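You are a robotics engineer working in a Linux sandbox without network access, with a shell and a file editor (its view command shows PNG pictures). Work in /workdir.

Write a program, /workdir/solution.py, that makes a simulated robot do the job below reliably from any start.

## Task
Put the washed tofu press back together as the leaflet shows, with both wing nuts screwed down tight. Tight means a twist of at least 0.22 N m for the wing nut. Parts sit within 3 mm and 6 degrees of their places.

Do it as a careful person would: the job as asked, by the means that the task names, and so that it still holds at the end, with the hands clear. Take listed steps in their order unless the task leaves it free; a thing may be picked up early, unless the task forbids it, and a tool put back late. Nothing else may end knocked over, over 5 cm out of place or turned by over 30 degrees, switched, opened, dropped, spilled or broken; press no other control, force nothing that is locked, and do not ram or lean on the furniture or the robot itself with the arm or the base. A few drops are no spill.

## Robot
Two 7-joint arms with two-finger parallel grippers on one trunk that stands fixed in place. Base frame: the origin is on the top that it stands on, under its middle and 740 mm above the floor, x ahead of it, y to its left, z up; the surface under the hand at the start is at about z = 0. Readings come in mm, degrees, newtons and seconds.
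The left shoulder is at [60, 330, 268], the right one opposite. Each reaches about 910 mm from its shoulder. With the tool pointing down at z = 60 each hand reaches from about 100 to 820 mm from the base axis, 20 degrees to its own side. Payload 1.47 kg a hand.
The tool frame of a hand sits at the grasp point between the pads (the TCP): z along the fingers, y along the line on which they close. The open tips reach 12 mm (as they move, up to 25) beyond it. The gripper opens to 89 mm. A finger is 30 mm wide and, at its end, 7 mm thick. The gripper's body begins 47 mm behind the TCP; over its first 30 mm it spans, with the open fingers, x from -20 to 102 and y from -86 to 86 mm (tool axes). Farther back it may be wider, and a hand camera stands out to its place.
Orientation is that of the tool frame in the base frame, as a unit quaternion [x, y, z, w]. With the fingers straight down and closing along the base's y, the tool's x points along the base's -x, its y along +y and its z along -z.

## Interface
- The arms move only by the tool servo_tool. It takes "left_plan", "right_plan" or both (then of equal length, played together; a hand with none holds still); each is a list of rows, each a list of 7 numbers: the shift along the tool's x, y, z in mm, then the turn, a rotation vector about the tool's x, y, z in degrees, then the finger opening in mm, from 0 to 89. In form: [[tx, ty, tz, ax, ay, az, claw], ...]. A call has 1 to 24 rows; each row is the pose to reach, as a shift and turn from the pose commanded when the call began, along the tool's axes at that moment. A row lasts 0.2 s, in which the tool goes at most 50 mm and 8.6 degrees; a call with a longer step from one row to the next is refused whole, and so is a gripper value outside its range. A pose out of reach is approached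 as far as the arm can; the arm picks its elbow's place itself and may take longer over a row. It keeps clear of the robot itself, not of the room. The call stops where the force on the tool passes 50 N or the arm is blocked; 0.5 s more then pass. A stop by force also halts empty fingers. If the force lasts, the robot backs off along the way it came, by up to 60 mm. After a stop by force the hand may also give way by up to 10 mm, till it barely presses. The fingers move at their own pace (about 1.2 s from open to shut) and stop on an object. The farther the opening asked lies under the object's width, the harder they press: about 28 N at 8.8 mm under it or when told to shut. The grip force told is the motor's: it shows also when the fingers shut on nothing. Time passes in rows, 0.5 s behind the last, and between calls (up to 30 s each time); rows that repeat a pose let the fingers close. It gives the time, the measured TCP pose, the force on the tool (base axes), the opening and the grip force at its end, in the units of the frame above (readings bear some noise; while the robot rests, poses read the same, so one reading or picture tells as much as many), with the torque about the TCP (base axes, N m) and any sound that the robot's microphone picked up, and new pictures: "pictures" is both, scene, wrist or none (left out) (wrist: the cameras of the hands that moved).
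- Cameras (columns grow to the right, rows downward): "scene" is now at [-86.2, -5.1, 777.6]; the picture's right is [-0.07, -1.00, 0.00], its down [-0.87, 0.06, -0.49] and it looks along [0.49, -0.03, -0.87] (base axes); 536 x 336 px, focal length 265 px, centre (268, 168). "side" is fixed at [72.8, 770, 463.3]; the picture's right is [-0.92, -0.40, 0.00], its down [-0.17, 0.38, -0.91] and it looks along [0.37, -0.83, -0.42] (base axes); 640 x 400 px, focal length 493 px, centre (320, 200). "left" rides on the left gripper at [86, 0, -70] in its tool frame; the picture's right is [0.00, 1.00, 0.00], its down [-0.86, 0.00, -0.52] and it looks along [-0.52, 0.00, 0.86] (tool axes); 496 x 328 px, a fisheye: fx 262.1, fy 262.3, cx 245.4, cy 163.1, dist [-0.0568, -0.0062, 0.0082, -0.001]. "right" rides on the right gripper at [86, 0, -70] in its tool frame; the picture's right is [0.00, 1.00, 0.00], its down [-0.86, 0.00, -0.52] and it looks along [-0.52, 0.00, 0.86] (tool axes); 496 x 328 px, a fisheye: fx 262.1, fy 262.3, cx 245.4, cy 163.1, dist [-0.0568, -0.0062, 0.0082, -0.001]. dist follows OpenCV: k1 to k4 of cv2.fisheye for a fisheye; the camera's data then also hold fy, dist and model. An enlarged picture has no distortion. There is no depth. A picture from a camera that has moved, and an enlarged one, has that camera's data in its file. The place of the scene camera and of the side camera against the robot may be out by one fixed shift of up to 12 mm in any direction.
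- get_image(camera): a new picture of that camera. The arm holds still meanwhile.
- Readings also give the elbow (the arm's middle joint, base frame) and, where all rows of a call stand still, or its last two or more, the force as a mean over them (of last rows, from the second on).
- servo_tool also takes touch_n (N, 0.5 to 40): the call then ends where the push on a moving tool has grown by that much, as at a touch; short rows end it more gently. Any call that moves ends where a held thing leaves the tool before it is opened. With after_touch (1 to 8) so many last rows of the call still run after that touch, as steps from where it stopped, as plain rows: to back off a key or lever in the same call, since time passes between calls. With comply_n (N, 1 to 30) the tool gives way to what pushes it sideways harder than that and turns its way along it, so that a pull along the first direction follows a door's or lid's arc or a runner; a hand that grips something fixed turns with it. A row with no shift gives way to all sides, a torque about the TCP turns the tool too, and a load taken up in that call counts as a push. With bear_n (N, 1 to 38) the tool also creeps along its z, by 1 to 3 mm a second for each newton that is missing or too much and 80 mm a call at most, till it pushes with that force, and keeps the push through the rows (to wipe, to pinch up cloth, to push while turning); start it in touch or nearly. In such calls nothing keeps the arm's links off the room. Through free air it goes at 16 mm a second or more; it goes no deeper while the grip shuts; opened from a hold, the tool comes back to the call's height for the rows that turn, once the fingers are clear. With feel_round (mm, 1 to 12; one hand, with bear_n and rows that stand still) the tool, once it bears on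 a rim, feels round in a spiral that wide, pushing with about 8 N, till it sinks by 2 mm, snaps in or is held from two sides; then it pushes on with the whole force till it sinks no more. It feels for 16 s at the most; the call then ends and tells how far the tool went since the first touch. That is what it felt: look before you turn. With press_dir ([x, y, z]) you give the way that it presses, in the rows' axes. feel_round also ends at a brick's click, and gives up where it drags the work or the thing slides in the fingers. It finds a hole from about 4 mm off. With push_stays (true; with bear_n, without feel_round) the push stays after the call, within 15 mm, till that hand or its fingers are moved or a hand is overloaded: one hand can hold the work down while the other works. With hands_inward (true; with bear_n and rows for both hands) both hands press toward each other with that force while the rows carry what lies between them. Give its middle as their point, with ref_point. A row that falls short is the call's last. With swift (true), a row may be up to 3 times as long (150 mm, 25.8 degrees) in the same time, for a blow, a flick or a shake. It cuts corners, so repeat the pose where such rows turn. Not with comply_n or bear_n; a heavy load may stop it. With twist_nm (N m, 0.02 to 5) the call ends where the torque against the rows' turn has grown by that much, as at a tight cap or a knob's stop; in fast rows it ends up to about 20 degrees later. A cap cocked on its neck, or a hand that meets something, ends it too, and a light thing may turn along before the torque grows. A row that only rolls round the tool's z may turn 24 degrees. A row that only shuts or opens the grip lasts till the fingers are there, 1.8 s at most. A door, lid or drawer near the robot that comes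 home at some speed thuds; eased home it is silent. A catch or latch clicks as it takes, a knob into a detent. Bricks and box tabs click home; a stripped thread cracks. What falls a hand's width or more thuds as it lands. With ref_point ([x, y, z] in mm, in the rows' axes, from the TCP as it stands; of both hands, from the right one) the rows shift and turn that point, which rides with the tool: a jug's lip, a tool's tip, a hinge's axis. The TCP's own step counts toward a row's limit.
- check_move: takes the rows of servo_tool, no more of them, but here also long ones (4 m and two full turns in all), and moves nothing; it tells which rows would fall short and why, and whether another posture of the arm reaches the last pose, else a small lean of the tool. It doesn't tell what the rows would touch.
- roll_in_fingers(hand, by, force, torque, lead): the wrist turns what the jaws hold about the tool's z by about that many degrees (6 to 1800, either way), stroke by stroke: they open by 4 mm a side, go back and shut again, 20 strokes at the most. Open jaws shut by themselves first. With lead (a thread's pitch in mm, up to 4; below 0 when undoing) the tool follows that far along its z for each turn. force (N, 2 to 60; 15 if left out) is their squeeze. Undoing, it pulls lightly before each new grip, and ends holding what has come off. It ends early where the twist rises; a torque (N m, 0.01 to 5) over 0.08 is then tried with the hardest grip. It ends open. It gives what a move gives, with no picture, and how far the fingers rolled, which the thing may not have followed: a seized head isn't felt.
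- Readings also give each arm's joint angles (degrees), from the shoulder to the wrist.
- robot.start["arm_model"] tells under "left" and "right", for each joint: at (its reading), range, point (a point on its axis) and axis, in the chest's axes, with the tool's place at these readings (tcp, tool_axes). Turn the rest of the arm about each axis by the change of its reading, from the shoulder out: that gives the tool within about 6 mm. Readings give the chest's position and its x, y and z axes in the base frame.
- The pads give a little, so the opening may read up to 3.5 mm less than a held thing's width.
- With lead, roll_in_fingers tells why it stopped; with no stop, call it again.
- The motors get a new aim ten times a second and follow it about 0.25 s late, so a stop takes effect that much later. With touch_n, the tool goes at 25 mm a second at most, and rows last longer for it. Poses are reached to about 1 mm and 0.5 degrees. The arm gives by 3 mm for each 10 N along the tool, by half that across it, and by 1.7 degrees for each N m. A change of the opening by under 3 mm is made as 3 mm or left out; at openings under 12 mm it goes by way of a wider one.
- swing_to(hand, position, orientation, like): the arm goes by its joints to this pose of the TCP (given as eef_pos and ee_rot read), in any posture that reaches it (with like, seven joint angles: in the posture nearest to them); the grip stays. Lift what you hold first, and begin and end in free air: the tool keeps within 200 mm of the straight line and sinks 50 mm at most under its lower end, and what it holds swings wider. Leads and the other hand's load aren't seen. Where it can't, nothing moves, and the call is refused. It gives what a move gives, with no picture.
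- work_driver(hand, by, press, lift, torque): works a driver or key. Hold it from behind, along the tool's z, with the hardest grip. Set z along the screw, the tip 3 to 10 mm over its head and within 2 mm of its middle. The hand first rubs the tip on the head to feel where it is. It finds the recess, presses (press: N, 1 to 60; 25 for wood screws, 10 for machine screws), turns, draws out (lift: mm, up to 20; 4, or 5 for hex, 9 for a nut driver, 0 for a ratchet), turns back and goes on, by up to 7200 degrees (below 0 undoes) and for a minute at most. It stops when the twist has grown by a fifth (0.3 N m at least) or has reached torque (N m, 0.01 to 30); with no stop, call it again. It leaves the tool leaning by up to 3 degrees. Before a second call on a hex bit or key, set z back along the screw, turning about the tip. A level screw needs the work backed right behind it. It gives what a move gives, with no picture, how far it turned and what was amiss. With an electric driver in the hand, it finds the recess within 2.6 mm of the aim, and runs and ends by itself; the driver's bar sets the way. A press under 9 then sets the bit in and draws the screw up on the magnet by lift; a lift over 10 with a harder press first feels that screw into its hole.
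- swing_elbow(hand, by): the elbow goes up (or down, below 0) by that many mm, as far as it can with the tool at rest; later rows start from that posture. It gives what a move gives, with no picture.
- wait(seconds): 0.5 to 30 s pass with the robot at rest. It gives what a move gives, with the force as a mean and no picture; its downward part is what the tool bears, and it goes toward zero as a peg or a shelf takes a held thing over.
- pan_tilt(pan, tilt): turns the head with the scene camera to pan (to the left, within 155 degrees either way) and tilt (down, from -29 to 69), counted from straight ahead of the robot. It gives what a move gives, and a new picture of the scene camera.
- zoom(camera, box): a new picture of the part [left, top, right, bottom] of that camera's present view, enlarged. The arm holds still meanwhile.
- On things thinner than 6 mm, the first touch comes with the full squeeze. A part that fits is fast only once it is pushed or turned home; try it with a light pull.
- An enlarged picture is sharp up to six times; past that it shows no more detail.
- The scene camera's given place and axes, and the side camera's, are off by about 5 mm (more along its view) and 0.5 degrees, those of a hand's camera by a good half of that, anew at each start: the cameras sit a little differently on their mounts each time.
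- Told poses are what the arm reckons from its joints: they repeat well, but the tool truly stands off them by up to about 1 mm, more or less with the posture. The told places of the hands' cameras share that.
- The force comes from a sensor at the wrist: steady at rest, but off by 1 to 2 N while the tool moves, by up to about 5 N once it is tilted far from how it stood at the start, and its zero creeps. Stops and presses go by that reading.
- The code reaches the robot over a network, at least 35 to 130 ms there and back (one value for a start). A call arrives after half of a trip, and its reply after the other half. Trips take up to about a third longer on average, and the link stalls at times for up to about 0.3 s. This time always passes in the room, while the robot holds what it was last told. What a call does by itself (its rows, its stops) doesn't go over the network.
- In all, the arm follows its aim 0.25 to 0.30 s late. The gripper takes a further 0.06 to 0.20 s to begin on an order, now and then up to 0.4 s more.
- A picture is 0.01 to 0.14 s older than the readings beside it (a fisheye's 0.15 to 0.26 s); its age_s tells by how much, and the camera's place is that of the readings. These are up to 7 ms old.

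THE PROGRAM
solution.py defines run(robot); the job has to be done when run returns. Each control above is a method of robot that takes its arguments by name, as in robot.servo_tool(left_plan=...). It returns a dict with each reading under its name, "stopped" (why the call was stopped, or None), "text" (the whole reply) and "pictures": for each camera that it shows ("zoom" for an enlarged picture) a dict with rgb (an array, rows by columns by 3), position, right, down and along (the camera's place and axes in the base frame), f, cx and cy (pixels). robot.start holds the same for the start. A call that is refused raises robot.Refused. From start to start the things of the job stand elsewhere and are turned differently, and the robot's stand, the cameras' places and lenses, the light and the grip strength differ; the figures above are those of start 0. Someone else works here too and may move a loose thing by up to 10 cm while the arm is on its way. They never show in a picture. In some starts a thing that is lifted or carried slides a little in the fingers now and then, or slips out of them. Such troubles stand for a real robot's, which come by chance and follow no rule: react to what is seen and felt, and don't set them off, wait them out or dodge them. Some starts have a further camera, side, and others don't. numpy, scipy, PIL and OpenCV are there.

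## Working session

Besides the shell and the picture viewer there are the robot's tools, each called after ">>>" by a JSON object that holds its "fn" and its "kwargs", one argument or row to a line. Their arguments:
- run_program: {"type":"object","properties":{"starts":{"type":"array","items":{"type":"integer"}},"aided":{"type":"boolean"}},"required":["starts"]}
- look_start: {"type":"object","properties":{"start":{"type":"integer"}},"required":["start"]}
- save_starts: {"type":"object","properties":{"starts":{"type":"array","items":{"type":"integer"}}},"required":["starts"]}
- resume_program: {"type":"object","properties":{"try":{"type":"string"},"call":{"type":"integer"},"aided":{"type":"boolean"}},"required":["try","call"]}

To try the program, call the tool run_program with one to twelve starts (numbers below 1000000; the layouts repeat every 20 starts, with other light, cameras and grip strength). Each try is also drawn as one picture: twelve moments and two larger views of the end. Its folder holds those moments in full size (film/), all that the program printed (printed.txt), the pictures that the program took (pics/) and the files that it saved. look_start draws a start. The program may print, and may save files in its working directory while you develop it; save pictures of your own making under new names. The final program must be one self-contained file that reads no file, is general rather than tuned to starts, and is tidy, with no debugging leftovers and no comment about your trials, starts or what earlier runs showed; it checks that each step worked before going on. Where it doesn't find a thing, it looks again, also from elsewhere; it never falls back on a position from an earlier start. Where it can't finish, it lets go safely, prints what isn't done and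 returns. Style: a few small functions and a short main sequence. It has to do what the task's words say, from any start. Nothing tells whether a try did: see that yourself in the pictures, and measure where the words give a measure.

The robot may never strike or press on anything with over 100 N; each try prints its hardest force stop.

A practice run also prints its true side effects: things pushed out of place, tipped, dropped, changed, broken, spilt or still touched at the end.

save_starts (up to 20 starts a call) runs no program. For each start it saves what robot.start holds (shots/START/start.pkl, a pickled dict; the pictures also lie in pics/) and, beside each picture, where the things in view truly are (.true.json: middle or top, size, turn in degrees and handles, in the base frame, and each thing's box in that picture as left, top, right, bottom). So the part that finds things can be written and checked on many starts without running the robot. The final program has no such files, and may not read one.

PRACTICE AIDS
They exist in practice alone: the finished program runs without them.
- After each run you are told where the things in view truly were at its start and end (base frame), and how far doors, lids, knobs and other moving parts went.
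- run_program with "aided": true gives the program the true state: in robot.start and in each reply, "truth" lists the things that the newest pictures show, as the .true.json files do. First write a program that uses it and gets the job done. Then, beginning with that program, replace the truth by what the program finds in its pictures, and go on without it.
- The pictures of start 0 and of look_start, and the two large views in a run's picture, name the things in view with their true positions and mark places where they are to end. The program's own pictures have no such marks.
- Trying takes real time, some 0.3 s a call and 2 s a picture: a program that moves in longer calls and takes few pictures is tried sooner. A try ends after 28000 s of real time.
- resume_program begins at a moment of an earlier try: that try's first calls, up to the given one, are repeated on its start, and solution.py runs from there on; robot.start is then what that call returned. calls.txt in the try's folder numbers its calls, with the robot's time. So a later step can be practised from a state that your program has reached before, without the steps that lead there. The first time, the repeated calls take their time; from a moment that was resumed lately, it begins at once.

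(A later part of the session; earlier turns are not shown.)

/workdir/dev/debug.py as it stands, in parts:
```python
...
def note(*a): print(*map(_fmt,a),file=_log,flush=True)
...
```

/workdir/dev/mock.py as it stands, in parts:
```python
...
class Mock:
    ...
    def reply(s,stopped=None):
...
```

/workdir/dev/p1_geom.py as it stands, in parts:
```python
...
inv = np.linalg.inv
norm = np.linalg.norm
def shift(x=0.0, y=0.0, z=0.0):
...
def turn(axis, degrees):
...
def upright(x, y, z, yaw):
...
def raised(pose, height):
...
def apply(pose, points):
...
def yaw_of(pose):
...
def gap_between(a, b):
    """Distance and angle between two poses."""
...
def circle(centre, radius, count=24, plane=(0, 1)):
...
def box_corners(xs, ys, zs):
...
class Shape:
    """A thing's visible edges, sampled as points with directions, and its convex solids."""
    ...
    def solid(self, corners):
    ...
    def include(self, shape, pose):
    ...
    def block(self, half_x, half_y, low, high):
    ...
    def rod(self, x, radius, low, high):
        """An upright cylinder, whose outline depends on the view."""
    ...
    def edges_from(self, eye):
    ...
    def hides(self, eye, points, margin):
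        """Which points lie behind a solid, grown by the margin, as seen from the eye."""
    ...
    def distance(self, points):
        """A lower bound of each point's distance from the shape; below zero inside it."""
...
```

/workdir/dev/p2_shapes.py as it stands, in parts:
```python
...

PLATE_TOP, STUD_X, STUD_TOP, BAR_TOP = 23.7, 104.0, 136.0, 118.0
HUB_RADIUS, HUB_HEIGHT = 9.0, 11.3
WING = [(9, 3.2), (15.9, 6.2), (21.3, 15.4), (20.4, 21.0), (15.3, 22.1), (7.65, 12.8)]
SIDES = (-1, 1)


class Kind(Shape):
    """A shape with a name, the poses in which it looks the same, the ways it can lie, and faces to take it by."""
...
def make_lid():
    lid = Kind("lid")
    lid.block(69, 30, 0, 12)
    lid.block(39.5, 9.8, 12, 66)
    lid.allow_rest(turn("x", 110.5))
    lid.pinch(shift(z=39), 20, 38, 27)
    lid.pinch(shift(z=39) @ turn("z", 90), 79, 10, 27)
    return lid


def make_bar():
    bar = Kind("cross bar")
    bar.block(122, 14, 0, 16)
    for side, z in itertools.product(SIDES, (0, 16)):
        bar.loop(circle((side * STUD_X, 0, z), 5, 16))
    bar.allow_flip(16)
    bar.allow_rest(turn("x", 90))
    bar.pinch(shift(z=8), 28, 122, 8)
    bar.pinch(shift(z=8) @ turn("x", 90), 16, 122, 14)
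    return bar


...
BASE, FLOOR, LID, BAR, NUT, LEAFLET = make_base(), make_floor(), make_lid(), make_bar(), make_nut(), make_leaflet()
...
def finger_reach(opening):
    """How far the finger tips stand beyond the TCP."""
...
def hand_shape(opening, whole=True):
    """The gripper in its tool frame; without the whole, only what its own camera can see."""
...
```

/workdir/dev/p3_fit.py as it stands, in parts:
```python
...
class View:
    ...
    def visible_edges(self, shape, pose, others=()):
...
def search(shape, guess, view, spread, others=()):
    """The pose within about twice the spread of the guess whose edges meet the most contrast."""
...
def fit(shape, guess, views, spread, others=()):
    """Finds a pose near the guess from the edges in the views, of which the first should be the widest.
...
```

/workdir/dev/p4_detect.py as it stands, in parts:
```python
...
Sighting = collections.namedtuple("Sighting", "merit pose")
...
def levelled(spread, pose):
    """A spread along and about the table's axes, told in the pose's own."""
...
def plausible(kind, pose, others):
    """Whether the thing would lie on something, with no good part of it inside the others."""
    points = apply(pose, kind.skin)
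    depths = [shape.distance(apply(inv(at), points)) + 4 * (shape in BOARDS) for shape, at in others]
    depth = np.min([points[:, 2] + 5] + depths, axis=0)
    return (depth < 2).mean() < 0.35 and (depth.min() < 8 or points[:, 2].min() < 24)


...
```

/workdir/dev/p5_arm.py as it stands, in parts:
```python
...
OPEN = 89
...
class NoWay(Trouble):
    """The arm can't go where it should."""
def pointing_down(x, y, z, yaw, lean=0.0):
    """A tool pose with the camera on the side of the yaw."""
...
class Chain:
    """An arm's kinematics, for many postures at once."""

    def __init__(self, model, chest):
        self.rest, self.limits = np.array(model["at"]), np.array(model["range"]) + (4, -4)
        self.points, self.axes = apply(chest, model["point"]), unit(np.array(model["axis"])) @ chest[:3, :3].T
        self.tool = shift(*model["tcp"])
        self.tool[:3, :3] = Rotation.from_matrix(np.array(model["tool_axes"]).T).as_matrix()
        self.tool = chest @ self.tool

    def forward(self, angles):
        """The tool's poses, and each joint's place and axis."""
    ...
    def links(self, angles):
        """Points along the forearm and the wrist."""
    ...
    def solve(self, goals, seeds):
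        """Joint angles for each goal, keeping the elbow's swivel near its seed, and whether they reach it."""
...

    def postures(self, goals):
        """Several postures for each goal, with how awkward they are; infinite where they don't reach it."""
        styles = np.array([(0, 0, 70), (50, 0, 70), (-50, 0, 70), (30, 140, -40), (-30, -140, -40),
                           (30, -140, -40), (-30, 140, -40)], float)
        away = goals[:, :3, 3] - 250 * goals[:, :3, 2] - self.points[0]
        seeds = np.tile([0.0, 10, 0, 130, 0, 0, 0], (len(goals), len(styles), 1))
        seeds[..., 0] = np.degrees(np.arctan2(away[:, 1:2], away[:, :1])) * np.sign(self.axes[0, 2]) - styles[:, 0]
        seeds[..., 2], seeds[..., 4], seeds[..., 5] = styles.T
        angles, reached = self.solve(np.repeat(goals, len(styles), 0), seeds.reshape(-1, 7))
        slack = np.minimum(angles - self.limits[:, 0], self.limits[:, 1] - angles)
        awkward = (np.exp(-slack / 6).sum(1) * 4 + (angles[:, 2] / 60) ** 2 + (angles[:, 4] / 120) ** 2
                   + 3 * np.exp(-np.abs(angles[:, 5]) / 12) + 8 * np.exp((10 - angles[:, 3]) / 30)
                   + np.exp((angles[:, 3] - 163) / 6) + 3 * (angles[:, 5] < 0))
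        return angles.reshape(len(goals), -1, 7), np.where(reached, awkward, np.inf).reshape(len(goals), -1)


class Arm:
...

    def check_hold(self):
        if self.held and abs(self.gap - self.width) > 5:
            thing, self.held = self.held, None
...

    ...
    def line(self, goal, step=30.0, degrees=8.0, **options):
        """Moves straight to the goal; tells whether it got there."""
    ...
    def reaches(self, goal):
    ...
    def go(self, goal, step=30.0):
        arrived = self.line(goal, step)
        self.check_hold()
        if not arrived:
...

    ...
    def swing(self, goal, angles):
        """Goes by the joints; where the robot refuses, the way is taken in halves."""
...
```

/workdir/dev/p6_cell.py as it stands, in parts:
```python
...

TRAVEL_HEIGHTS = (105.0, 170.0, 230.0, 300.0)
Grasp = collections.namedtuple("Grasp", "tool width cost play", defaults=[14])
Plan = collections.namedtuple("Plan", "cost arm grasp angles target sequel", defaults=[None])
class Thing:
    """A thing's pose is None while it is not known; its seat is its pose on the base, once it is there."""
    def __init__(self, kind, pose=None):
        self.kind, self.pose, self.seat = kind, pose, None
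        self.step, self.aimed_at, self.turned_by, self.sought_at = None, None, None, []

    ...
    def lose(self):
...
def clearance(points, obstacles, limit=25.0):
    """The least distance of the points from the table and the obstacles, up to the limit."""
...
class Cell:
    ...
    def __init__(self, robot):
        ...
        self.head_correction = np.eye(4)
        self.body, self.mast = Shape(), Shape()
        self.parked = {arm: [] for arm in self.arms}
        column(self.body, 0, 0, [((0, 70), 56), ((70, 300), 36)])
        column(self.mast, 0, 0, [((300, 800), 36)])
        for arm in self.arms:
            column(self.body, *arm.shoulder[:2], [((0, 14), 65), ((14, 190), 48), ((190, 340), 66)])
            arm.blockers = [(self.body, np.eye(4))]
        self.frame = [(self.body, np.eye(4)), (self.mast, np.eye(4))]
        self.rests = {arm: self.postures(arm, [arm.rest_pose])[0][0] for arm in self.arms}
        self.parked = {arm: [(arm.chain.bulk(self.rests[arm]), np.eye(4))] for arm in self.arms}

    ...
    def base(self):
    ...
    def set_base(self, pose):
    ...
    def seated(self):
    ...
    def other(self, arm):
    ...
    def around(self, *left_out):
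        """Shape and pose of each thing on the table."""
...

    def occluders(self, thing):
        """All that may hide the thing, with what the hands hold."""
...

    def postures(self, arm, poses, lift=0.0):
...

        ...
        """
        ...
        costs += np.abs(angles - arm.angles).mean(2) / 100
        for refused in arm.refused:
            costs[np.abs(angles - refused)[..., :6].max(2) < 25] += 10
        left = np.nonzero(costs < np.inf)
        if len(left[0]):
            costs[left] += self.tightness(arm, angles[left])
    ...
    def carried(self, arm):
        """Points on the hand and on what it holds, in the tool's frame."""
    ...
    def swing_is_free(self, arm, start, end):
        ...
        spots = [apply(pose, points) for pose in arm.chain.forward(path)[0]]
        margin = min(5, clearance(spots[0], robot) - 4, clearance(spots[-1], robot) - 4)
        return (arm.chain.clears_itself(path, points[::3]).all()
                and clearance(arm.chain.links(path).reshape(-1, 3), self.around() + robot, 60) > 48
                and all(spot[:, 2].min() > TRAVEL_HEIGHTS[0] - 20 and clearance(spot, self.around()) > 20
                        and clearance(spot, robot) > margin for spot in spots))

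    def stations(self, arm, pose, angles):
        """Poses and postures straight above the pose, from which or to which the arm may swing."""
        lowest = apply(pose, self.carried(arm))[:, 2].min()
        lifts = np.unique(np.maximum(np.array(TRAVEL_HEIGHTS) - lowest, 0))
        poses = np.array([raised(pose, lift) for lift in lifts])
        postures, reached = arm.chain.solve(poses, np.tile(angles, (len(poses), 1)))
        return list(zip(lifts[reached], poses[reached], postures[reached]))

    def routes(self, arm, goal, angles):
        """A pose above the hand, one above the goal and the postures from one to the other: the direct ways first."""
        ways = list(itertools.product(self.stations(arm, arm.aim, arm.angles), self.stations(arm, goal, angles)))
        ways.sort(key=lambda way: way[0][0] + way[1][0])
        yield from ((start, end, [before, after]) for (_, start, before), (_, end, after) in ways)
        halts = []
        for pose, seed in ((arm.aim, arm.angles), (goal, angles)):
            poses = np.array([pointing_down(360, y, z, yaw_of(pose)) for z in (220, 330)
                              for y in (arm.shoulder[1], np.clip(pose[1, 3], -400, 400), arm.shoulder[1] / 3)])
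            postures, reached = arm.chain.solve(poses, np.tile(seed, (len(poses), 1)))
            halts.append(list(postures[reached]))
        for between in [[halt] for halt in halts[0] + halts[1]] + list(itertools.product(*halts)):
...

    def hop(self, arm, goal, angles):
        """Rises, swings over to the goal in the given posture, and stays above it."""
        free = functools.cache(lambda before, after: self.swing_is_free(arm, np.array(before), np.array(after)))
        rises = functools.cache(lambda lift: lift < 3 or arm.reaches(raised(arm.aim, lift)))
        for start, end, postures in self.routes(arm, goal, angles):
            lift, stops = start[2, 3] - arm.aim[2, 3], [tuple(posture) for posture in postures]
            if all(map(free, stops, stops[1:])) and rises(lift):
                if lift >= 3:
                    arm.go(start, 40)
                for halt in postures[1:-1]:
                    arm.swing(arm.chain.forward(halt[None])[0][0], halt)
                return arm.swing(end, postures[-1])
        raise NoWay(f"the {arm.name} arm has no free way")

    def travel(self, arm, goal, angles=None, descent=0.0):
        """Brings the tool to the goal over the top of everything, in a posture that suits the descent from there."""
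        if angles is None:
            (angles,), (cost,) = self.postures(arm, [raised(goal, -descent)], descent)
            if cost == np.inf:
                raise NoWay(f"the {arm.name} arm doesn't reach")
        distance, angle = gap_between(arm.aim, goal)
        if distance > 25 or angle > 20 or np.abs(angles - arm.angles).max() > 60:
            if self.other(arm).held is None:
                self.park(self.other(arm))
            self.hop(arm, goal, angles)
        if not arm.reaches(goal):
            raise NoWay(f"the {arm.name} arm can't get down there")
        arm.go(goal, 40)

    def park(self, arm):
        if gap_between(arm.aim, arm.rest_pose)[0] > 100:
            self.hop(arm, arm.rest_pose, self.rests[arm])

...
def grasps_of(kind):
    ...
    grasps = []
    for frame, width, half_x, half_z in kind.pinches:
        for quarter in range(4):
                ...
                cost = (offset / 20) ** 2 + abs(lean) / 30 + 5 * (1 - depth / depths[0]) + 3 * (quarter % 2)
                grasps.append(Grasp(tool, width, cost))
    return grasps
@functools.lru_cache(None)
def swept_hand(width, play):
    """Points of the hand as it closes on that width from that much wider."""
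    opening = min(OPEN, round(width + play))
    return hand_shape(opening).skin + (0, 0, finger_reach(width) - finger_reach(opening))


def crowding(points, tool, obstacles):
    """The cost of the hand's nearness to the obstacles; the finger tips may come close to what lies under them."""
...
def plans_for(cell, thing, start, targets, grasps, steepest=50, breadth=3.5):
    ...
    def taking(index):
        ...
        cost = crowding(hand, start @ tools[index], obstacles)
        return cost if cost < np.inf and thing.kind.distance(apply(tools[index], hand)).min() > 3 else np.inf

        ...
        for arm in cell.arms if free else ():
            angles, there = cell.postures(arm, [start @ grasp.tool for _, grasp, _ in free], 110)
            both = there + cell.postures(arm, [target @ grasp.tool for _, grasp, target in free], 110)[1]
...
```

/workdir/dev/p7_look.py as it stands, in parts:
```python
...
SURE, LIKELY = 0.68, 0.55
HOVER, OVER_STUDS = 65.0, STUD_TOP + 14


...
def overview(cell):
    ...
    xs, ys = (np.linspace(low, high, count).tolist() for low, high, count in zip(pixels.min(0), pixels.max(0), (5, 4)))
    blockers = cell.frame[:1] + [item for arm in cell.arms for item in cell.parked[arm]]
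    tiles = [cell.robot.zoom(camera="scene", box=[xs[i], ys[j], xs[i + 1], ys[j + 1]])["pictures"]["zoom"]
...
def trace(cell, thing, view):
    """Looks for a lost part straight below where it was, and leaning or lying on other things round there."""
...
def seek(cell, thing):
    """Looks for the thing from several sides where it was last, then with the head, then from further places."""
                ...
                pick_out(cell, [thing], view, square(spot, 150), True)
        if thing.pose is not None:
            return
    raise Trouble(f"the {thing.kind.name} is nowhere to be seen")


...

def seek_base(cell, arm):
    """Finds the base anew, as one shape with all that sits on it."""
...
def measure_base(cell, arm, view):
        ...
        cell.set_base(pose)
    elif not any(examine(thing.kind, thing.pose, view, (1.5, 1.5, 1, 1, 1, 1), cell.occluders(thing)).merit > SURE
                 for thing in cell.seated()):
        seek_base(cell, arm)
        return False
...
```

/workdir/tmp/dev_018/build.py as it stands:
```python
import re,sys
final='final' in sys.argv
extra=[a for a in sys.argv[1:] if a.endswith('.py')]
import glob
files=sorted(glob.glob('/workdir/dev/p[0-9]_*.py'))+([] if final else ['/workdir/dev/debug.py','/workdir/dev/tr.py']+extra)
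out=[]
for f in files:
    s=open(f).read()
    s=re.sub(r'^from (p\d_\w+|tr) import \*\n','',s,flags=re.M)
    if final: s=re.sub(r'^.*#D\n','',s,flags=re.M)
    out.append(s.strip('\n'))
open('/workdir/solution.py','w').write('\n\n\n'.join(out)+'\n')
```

```bash
cd /workdir/dev; mkdir -p ../tmp/dev_022; cp p*.py ../tmp/dev_022/; cat > ed.py <<'E'
def sub(f,a,b,n=1):
    s=open(f).read()
    assert s.count(a)>=1,(f,a[:60])
    assert n==0 or s.count(a)==n,(f,a[:60],s.count(a))
    open(f,'w').write(s.replace(a,b))
def redo(f,name,new):
    """replace def/method `name` by new text"""
    import re
    s=open(f).read()
    m=re.search(r'^( *)def %s\(.*\n(?:(?:\1 +.*|)\n)*'%name,s,re.M); assert m,(f,name)
    old=m.group(0); tail=old[len(old.rstrip('\n')):]
    open(f,'w').write(s.replace(old,new.strip('\n')+tail if new.strip() else ''))
E
python3 - <<'E'
from ed import *
# ---- shapes
f='p2_shapes.py'
sub(f,'lid.block(39.5, 9.8, 12, 66)','lid.block(39.3, 9.55, 12, 65.5)')
sub(f,'lid.pinch(shift(z=39) @ turn("z", 90), 79, 10, 27)','lid.pinch(shift(z=39) @ turn("z", 90), 80, 10, 27, 4)')
sub(f,'bar.pinch(shift(z=8) @ turn("x", 90), 16, 122, 14)','bar.pinch(shift(z=8) @ turn("x", 90), 16, 122, 14, 2)')
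redo(f,'pinch','''
    def pinch(self, frame, width, half_x, half_z, dislike=0):
        """Two faces that lie the width apart along the frame's y."""
        self.pinches.append((frame, width, half_x, half_z, dislike))
''')
sub(f,'SIDES = (-1, 1)\n','SIDES = (-1, 1)\nSTUD_AXES = box_corners((-STUD_X, STUD_X), [0], np.linspace(30, STUD_TOP, 12))\n')
# ---- detect
f='p4_detect.py'
redo(f,'examine','''
def examine(kind, guess, view, spread, others, more_views=()):
    """The fitted pose and its merit: the share of its edges that were found, less where little of it is in view."""
    pose = fit(kind, guess, [view, *more_views], levelled(spread, guess), others)[0]
    pose, share, _ = fit(kind, pose, [view, *more_views], levelled(spread, pose) / 2, others)
    eye = apply(inv(pose), view.pose[:3, 3])
    whole = (~kind.hides(eye, kind.edges_from(eye)[0], -0.08)).sum()
    return Sighting(share * min(1.0, 0.3 + 1.2 * len(view.visible_edges(kind, pose, others)[0]) / whole), pose)
''')
sub(f,'return (depth < 2).mean() < 0.35 and (depth.min() < 8 or points[:, 2].min() < 24)',
      'return (depth < 2).mean() < 0.6 and (depth < -2.5).mean() < 0.2 and (depth.min() < 8 or points[:, 2].min() < 24)')
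# ---- arm
f='p5_arm.py'
sub(f,'np.array(model["range"]) + (4, -4)','np.array(model["range"]) + (2, -2)')
redo(f,'postures','''
    def postures(self, goals):
        """Postures with the elbow swung to either side for each goal, with how awkward they are, or infinity."""
        swivels = np.array([0.0, 45, -45, 80, -80])
        away = goals[:, :3, 3] - 250 * goals[:, :3, 2] - self.points[0]
        seeds = np.tile([0.0, 10, 0, 130, 0, 70, 0], (len(goals), len(swivels), 1))
        seeds[..., 0] = np.degrees(np.arctan2(away[:, 1:2], away[:, :1])) * np.sign(self.axes[0, 2]) - swivels
        seeds[..., 2] = swivels
        angles, reached = self.solve(np.repeat(goals, len(swivels), 0), seeds.reshape(-1, 7))
        slack = np.minimum(angles - self.limits[:, 0], self.limits[:, 1] - angles)
        awkward = (np.exp(-slack / (6, 6, 6, 4, 6, 6, 12)).sum(1) * 4 + (angles[:, 2] / 50) ** 2 + (angles[:, 4] / 70) ** 2
                   + 6 * np.exp(-np.abs(angles[:, 5]) / 12) + 8 * np.exp((10 - angles[:, 3]) / 30)
                   + np.exp((angles[:, 3] - 165) / 7))
        reached &= (angles[:, 5] > 8) & (np.abs(angles[:, 4]) < 110)
        return angles.reshape(len(goals), -1, 7), np.where(reached, awkward, np.inf).reshape(len(goals), -1)
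''')
sub(f,'if self.held and abs(self.gap - self.width) > 5:','if self.held and self.gap < self.opening + 4:')
sub(f,'''        arrived = self.line(goal, step)
        self.check_hold()''','''        arrived = self.line(goal, step) or not self.reply["stopped"] and self.line(goal, step)
        self.check_hold()''')
sub(f,'''    def check_hold(self):''','''    def shun(self, pose):
        """Notes a pose of the tool that didn't work, so that others are preferred."""
        self.refused.append(pose)

    def check_hold(self):''')
# ---- cell
f='p6_cell.py'
sub(f,'"tool width cost play", defaults=[14])','"tool width cost play slack", defaults=[14, 0])')
sub(f,'self.step, self.aimed_at, self.turned_by, self.sought_at = None, None, None, []','self.step, self.aimed_at, self.turned_by, self.sought_at, self.shifts = None, None, None, [], 0')
redo(f,'column','''
def robot_body(feet, margin):
    """The trunk and the columns that carry the shoulders, grown by the margin."""
    body = Shape()
    trunk, column = ((0, 70, 56), (70, 300, 36)), ((0, 14, 65), (14, 190, 48), (190, 340, 66))
    for foot, levels in zip(feet, (trunk, column, column)):
        for low, high, radius in levels:
            body.solid(np.vstack([circle((*foot, z), radius + margin * (high > 14), 12) for z in (low, high)]))
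    return body
''')
sub(f,'''        self.body, self.mast = Shape(), Shape()
        self.parked = {arm: [] for arm in self.arms}
        column(self.body, 0, 0, [((0, 70), 56), ((70, 300), 36)])
        column(self.mast, 0, 0, [((300, 800), 36)])
        for arm in self.arms:
            column(self.body, *arm.shoulder[:2], [((0, 14), 65), ((14, 190), 48), ((190, 340), 66)])
            arm.blockers = [(self.body, np.eye(4))]
        self.frame = [(self.body, np.eye(4)), (self.mast, np.eye(4))]
''','''        self.feet = np.array([(0, 0)] + [arm.shoulder[:2] for arm in self.arms])
        mast = Shape()
        mast.rod(0, 50, 300, 800)
        self.frame = [(robot_body(self.feet, 15), np.eye(4)), (mast, np.eye(4))]
        self.parked = {arm: [] for arm in self.arms}
        for arm in self.arms:
            arm.blockers = [(robot_body(self.feet, 0), np.eye(4))]
''')
sub(f,'''        for refused in arm.refused:
            costs[np.abs(angles - refused)[..., :6].max(2) < 25] += 10
''','''        for refused in arm.refused:
            apart = inv(refused) @ poses
            costs[(norm(apart[:, :3, 3], axis=1) < 30) & (apart.trace(axis1=1, axis2=2) > 3.8)] += 10
''')
sub(f,'''                and clearance(arm.chain.links(path).reshape(-1, 3), self.around() + robot, 60) > 48
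''','''                and clearance(links, self.around(), 60) > 52 and clearance(links, robot, 40) > 30
''')
sub(f,'''        margin = min(5, clearance(spots[0], robot) - 4,''','''        links = arm.chain.links(path).reshape(-1, 3)
        margin = min(5, clearance(spots[0], robot) - 4,''')
redo(f,'stations','''
    def stations(self, arm, pose, angles):
        """Places over the pose, if possible well in front of the robot, from or to which the arm may swing.

        Each comes with its cost and the arm's posture.
        """
        points, things = apply(pose, self.carried(arm)), self.around()
        lifts = np.unique(np.maximum(np.array(TRAVEL_HEIGHTS) - points[:, 2].min(), 0))
        x, y = (self.feet - pose[:2, 3]).T
        out = max([0, *(x + np.sqrt(np.abs(BERTH ** 2 - y ** 2)))[np.abs(y) < BERTH]])
        least, parts = min(10, clearance(points, things) - 1), np.linspace(0.1, 1, 10)
        moves = np.array([(0, 0, lift) for lift in lifts] + [
            (out, 0, lift) for lift in lifts
            if out and all(clearance(points + (part * out, 0, part * lift), things) > least for part in parts)])
        poses = np.array([shift(*move) @ pose for move in moves])
        postures, reached = arm.chain.solve(poses, np.tile(angles, (len(poses), 1)))
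        costs = moves[:, 2] + 3 * (out - moves[:, 0])
        return list(zip(costs[reached], poses[reached], postures[reached]))
''')
sub(f,'TRAVEL_HEIGHTS = (105.0, 170.0, 230.0, 300.0)','TRAVEL_HEIGHTS, HOVER, BERTH = (105.0, 170.0, 230.0, 300.0), 65.0, 230.0')
redo(f,'hop','''
    def hop(self, arm, goal, angles):
        """Rises, swings over to the goal in the given posture, and stays above it; tells whether there was a way."""
        free = functools.cache(lambda before, after: self.swing_is_free(arm, np.array(before), np.array(after)))
        rises = functools.cache(lambda move: norm(move) < 3 or arm.reaches(shift(*move) @ arm.aim))
        for start, end, postures in self.routes(arm, goal, angles):
            move, stops = tuple((start - arm.aim)[:3, 3]), [tuple(posture) for posture in postures]
            if all(map(free, stops, stops[1:])) and rises(move):
                if norm(move) >= 3:
                    arm.go(start, 40)
                for halt in postures[1:-1]:
                    arm.swing(arm.chain.forward(halt[None])[0][0], halt)
                arm.swing(end, postures[-1])
                return True
        return False

    def unwind(self, arm):
        """Gets the arm out of a corner: high up, and then into an easy posture in front of its shoulder."""
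        front = pointing_down(380, arm.shoulder[1], 340, 0)
        note("unwind", arm.name, arm.aim[:3, 3], arm.angles)  #D
        for x, z in ((0, 220), (300, 220), (300, 340)):
            if gap_between(arm.aim, front)[0] > 10 and (x == 0 or arm.aim[2, 3] > OVER_STUDS + 30):
                arm.line(shift(max(0, x - arm.aim[0, 3]), 0, max(0, z - arm.aim[2, 3])) @ arm.aim, touch_n=10)
        if gap_between(arm.aim, front)[0] > 10 and arm.aim[2, 3] > 260:
            arm.swing(front, self.postures(arm, [front])[0][0])

    def approach(self, arm, goal, angles):
        if not self.hop(arm, goal, angles):
            self.unwind(arm)
            if not self.hop(arm, goal, angles):
                raise NoWay(f"the {arm.name} arm has no free way")
''')
sub(f,'''            self.hop(arm, goal, angles)
        if not arm.reaches(goal):''','''            self.approach(arm, goal, angles)
        if not arm.reaches(goal):''')
sub(f,'self.hop(arm, arm.rest_pose, self.rests[arm])','self.approach(arm, arm.rest_pose, self.rests[arm])')
sub(f,'for frame, width, half_x, half_z in kind.pinches:','for frame, width, half_x, half_z, dislike in kind.pinches:')
sub(f,'grasps.append(Grasp(tool, width, cost))','grasps.append(Grasp(tool, width, cost + dislike))')
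redo(f,'swept_hand','''
def swept_hand(width, play):
    """The hand as it closes on that width from that much wider."""
    opening, hand = min(OPEN, round(width + play)), Shape()
    hand.include(hand_shape(opening), shift(z=finger_reach(width) - finger_reach(opening)))
    return hand
''')
redo(f,'crowding','''
def crowding(hand, tool, obstacles):
    """The cost of the hand's nearness to the obstacles; the finger tips may come close to what lies under them."""
    if clearance(apply(raised(tool, 1.2), hand.skin), obstacles, 3) < 2.4:
        return np.inf
    studs = min((hand.distance(apply(inv(tool) @ pose, STUD_AXES)).min() - 4 for shape, pose in obstacles if shape is BASE),
                default=np.inf)
    return np.inf if studs < 2 else 10 / max(min(studs, clearance(apply(raised(tool, 10), hand.skin), obstacles, 12)), 1)
''')
sub(f,'thing.kind.distance(apply(tools[index], hand)).min() > 3','thing.kind.distance(apply(tools[index], hand.skin)).min() > 3')
sub(f,'for _, grasp, _ in free], 110)','for _, grasp, _ in free], HOVER)')
sub('p2_shapes.py','PLATE_TOP, STUD_X, STUD_TOP, BAR_TOP = 23.7, 104.0, 136.0, 118.0','PLATE_TOP, STUD_X, STUD_TOP, OVER_STUDS, BAR_TOP = 23.7, 104.0, 136.0, 150.0, 118.0')
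# ---- look
f='p7_look.py'
sub(f,'HOVER, OVER_STUDS = 65.0, STUD_TOP + 14\n','')
sub(f,'blockers = cell.frame[:1] + [item','blockers = cell.arms[0].blockers + [item')
sub(f,'''        if thing.pose is not None:
            return
    raise Trouble''','''        if thing.pose is not None:
            return
    del thing.sought_at[:-1]
    raise Trouble''')
redo(f,'seek_base','''
def press_shape(cell):
    """The base and all that sits on it, as one shape."""
    whole = Kind("press")
    whole.rods, whole.twins = BASE.rods, [np.eye(4)]
    for kind, seat in [(BASE, np.eye(4))] + [(thing.kind, thing.seat) for thing in cell.seated()]:
        whole.include(kind, seat)
    return whole


def seek_base(cell, arm):
    before = cell.base.pose
    press = Thing(press_shape(cell), before)
    press.lose()
    arm.line(raised(arm.aim, max(0, OVER_STUDS + 20 - apply(arm.aim, cell.carried(arm))[:, 2].min())))
    cell.set_base(None)
    try:
        seek(cell, press)
        pose = min((press.pose @ twin for twin in BASE.twins), key=lambda twin: gap_between(twin, before)[1])
        before = upright(*pose[:2, 3], 0, yaw_of(pose))
    finally:
        cell.set_base(before)
''')
sub(f,'''    elif not any(examine(thing.kind, thing.pose, view, (1.5, 1.5, 1, 1, 1, 1), cell.occluders(thing)).merit > SURE
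                 for thing in cell.seated()):
''','''    elif fit(press_shape(cell), before, [view], (1, 1, 0.5, 0.2, 0.2, 0.5), cell.occluders(cell.base, *cell.seated()))[1] < 0.42:
''')
f='p6_cell.py'
redo(f,'occluders','''
    def occluders(self, *things):
        """All that may hide the things, with what the hands hold."""
        return [(other.kind, other.pose) for other in self.things if other not in things and other.pose is not None]
''')
E
grep -n "swept_hand\|refused\|hand)" p[789]*.py | grep -v "#D"
```

```text
p8_parts.py:57:                arm.refused.append(angles)
p8_parts.py:65:                    arm.refused.append(angles)
p8_parts.py:109:    hand = swept_hand(round(arm.width), 8)
p8_parts.py:142:    line, hand, obstacles = upright(*thing.middle[:2], 0, heading), swept_hand(0, 0), cell.obstacles(thing)
p8_parts.py:158:            if cost < np.inf and thing.kind.distance(apply(inv(thing.pose) @ tools[0], hand)).min() > 1.5:
p8_parts.py:182:    arm.refused.append(angles)
p8_parts.py:186:            arm.refused.pop()
p8_parts.py:197:    comer = apply(inv(giver) @ taker, swept_hand(second.grasp.width, 20))
p8_parts.py:286:            arm.refused.append(arm.angles)
p8_parts.py:296:    hand, goal = swept_hand(round(arm.width), 6), cell.base.pose @ seat @ inv(arm.hold)
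p8_parts.py:297:    stops = [stop for stop in np.arange(-3, step.lodge) if clearance(apply(raised(goal, max(stop, 0)), hand), cell.obstacles()) > 1]
p8_parts.py:351:    costs += [crowding(swept_hand(0, 0), raised(tool, -3), cell.obstacles(thing)) for tool in tools]
p9_nuts.py:52:        room = min(clearance(apply(tool, hand), obstacles, 30) for tool in tools)
```

```bash
cd /workdir/dev; ls -la; wc -l p[0-9]_*.py; cat ed.py; cat build.py
```

```text
total 312
drwxr-xr-x 2 agent agent  4096 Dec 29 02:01 .
drwxr-xr-x 8 agent agent  4096 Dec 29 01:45 ..
-rw-r--r-- 1 agent agent   578 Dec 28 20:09 build.py
-rw-r--r-- 1 agent agent   621 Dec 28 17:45 dbg.py
-rw-r--r-- 1 agent agent  1684 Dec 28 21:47 debug.py
-rw-r--r-- 1 agent agent   497 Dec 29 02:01 ed.py
-rw-r--r-- 1 agent agent   198 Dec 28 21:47 lg.sh
-rw-r--r-- 1 agent agent  2335 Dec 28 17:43 meas.py
-rw-r--r-- 1 agent agent  5675 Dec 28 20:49 mock.py
-rw-r--r-- 1 agent agent   632 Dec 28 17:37 mont.py
-rw-r--r-- 1 agent agent  7501 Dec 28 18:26 old_task.py
-rw-r--r-- 1 agent agent  6492 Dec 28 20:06 p1_geom.py
-rw-r--r-- 1 agent agent  8778 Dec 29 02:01 p2_shapes.py
-rw-r--r-- 1 agent agent  7818 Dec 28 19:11 p3_fit.py
-rw-r--r-- 1 agent agent  9667 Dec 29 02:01 p4_detect.py
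-rw-r--r-- 1 agent agent 12486 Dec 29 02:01 p5_arm.py
-rw-r--r-- 1 agent agent 17606 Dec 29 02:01 p6_cell.py
-rw-r--r-- 1 agent agent 11610 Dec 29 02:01 p7_look.py
-rw-r--r-- 1 agent agent 19877 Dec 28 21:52 p8_parts.py
-rw-r--r-- 1 agent agent 13051 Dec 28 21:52 p9_nuts.py
-rw-r--r-- 1 agent agent  2804 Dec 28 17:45 parm.py
-rw-r--r-- 1 agent agent   291 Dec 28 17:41 pk.py
-rw-r--r-- 1 agent agent   611 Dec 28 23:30 res.py
-rw-r--r-- 1 agent agent   277 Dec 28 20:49 runmock.sh
-rw-r--r-- 1 agent agent   207 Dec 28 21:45 sumlog.sh
-rw-r--r-- 1 agent agent  1296 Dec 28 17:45 t1.py
-rw-r--r-- 1 agent agent  1138 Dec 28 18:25 t10.py
-rw-r--r-- 1 agent agent   953 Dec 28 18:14 t11.py
-rw-r--r-- 1 agent agent  1206 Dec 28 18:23 t12.py
-rw-r--r-- 1 agent agent  2498 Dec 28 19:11 t13.py
-rw-r--r-- 1 agent agent  1777 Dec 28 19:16 t14.py
-rw-r--r-- 1 agent agent  1144 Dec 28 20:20 t15.py
-rw-r--r-- 1 agent agent   601 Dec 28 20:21 t16.py
-rw-r--r-- 1 agent agent  1278 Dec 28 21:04 t17.py
-rw-r--r-- 1 agent agent   509 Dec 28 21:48 t18.py
-rw-r--r-- 1 agent agent  1928 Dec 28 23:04 t19.py
-rw-r--r-- 1 agent agent  3692 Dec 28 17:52 t2.py
-rw-r--r-- 1 agent agent   664 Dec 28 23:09 t20.py
-rw-r--r-- 1 agent agent   384 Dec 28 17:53 t3.py
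-rw-r--r-- 1 agent agent   885 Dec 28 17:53 t4.py
-rw-r--r-- 1 agent agent   948 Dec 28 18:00 t5.py
-rw-r--r-- 1 agent agent   327 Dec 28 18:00 t6.py
-rw-r--r-- 1 agent agent  1916 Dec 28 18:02 t7.py
-rw-r--r-- 1 agent agent   357 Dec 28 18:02 t8.py
-rw-r--r-- 1 agent agent   751 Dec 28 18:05 t9.py
-rw-r--r-- 1 agent agent   666 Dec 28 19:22 tr.py
-rw-r--r-- 1 agent agent  3347 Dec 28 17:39 x0.py
-rw-r--r-- 1 agent agent   956 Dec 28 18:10 x1.py
-rw-r--r-- 1 agent agent  3871 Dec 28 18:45 x2.py
-rw-r--r-- 1 agent agent  1962 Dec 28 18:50 x3.py
-rw-r--r-- 1 agent agent  1377 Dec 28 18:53 x4.py
-rw-r--r-- 1 agent agent   680 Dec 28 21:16 x5.py
-rw-r--r-- 1 agent agent  1334 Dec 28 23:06 x6.py
-rw-r--r-- 1 agent agent   984 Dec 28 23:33 x7.py
   181 p1_geom.py
   191 p2_shapes.py
   141 p3_fit.py
   166 p4_detect.py
   252 p5_arm.py
   331 p6_cell.py
   234 p7_look.py
   397 p8_parts.py
   283 p9_nuts.py
  2176 total
def sub(f,a,b,n=1):
    s=open(f).read()
    assert s.count(a)>=1,(f,a[:60])
    assert n==0 or s.count(a)==n,(f,a[:60],s.count(a))
    open(f,'w').write(s.replace(a,b))
def redo(f,name,new):
    """replace def/method `name` by new text"""
    import re
    s=open(f).read()
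    m=re.search(r'^( *)def %s\(.*\n(?:(?:\1 +.*|)\n)*'%name,s,re.M); assert m,(f,name)
    old=m.group(0); tail=old[len(old.rstrip('\n')):]
    open(f,'w').write(s.replace(old,new.strip('\n')+tail if new.strip() else ''))
import re,sys
final='final' in sys.argv
dest=([a[4:] for a in sys.argv if a.startswith('out=')]+['/workdir/solution.py'])[0]
extra=[a for a in sys.argv[1:] if a.endswith('.py') and not a.startswith('out=')]
import glob
files=sorted(glob.glob('/workdir/dev/p[0-9]_*.py'))+([] if final else ['/workdir/dev/debug.py','/workdir/dev/tr.py']+extra)
out=[]
for f in files:
    s=open(f).read()
    s=re.sub(r'^from (p\d_\w+|tr) import \*\n','',s,flags=re.M)
    if final: s=re.sub(r'^.*#D\n','',s,flags=re.M)
    out.append(s.strip('\n'))
open(dest,'w').write('\n\n\n'.join(out)+'\n')
```

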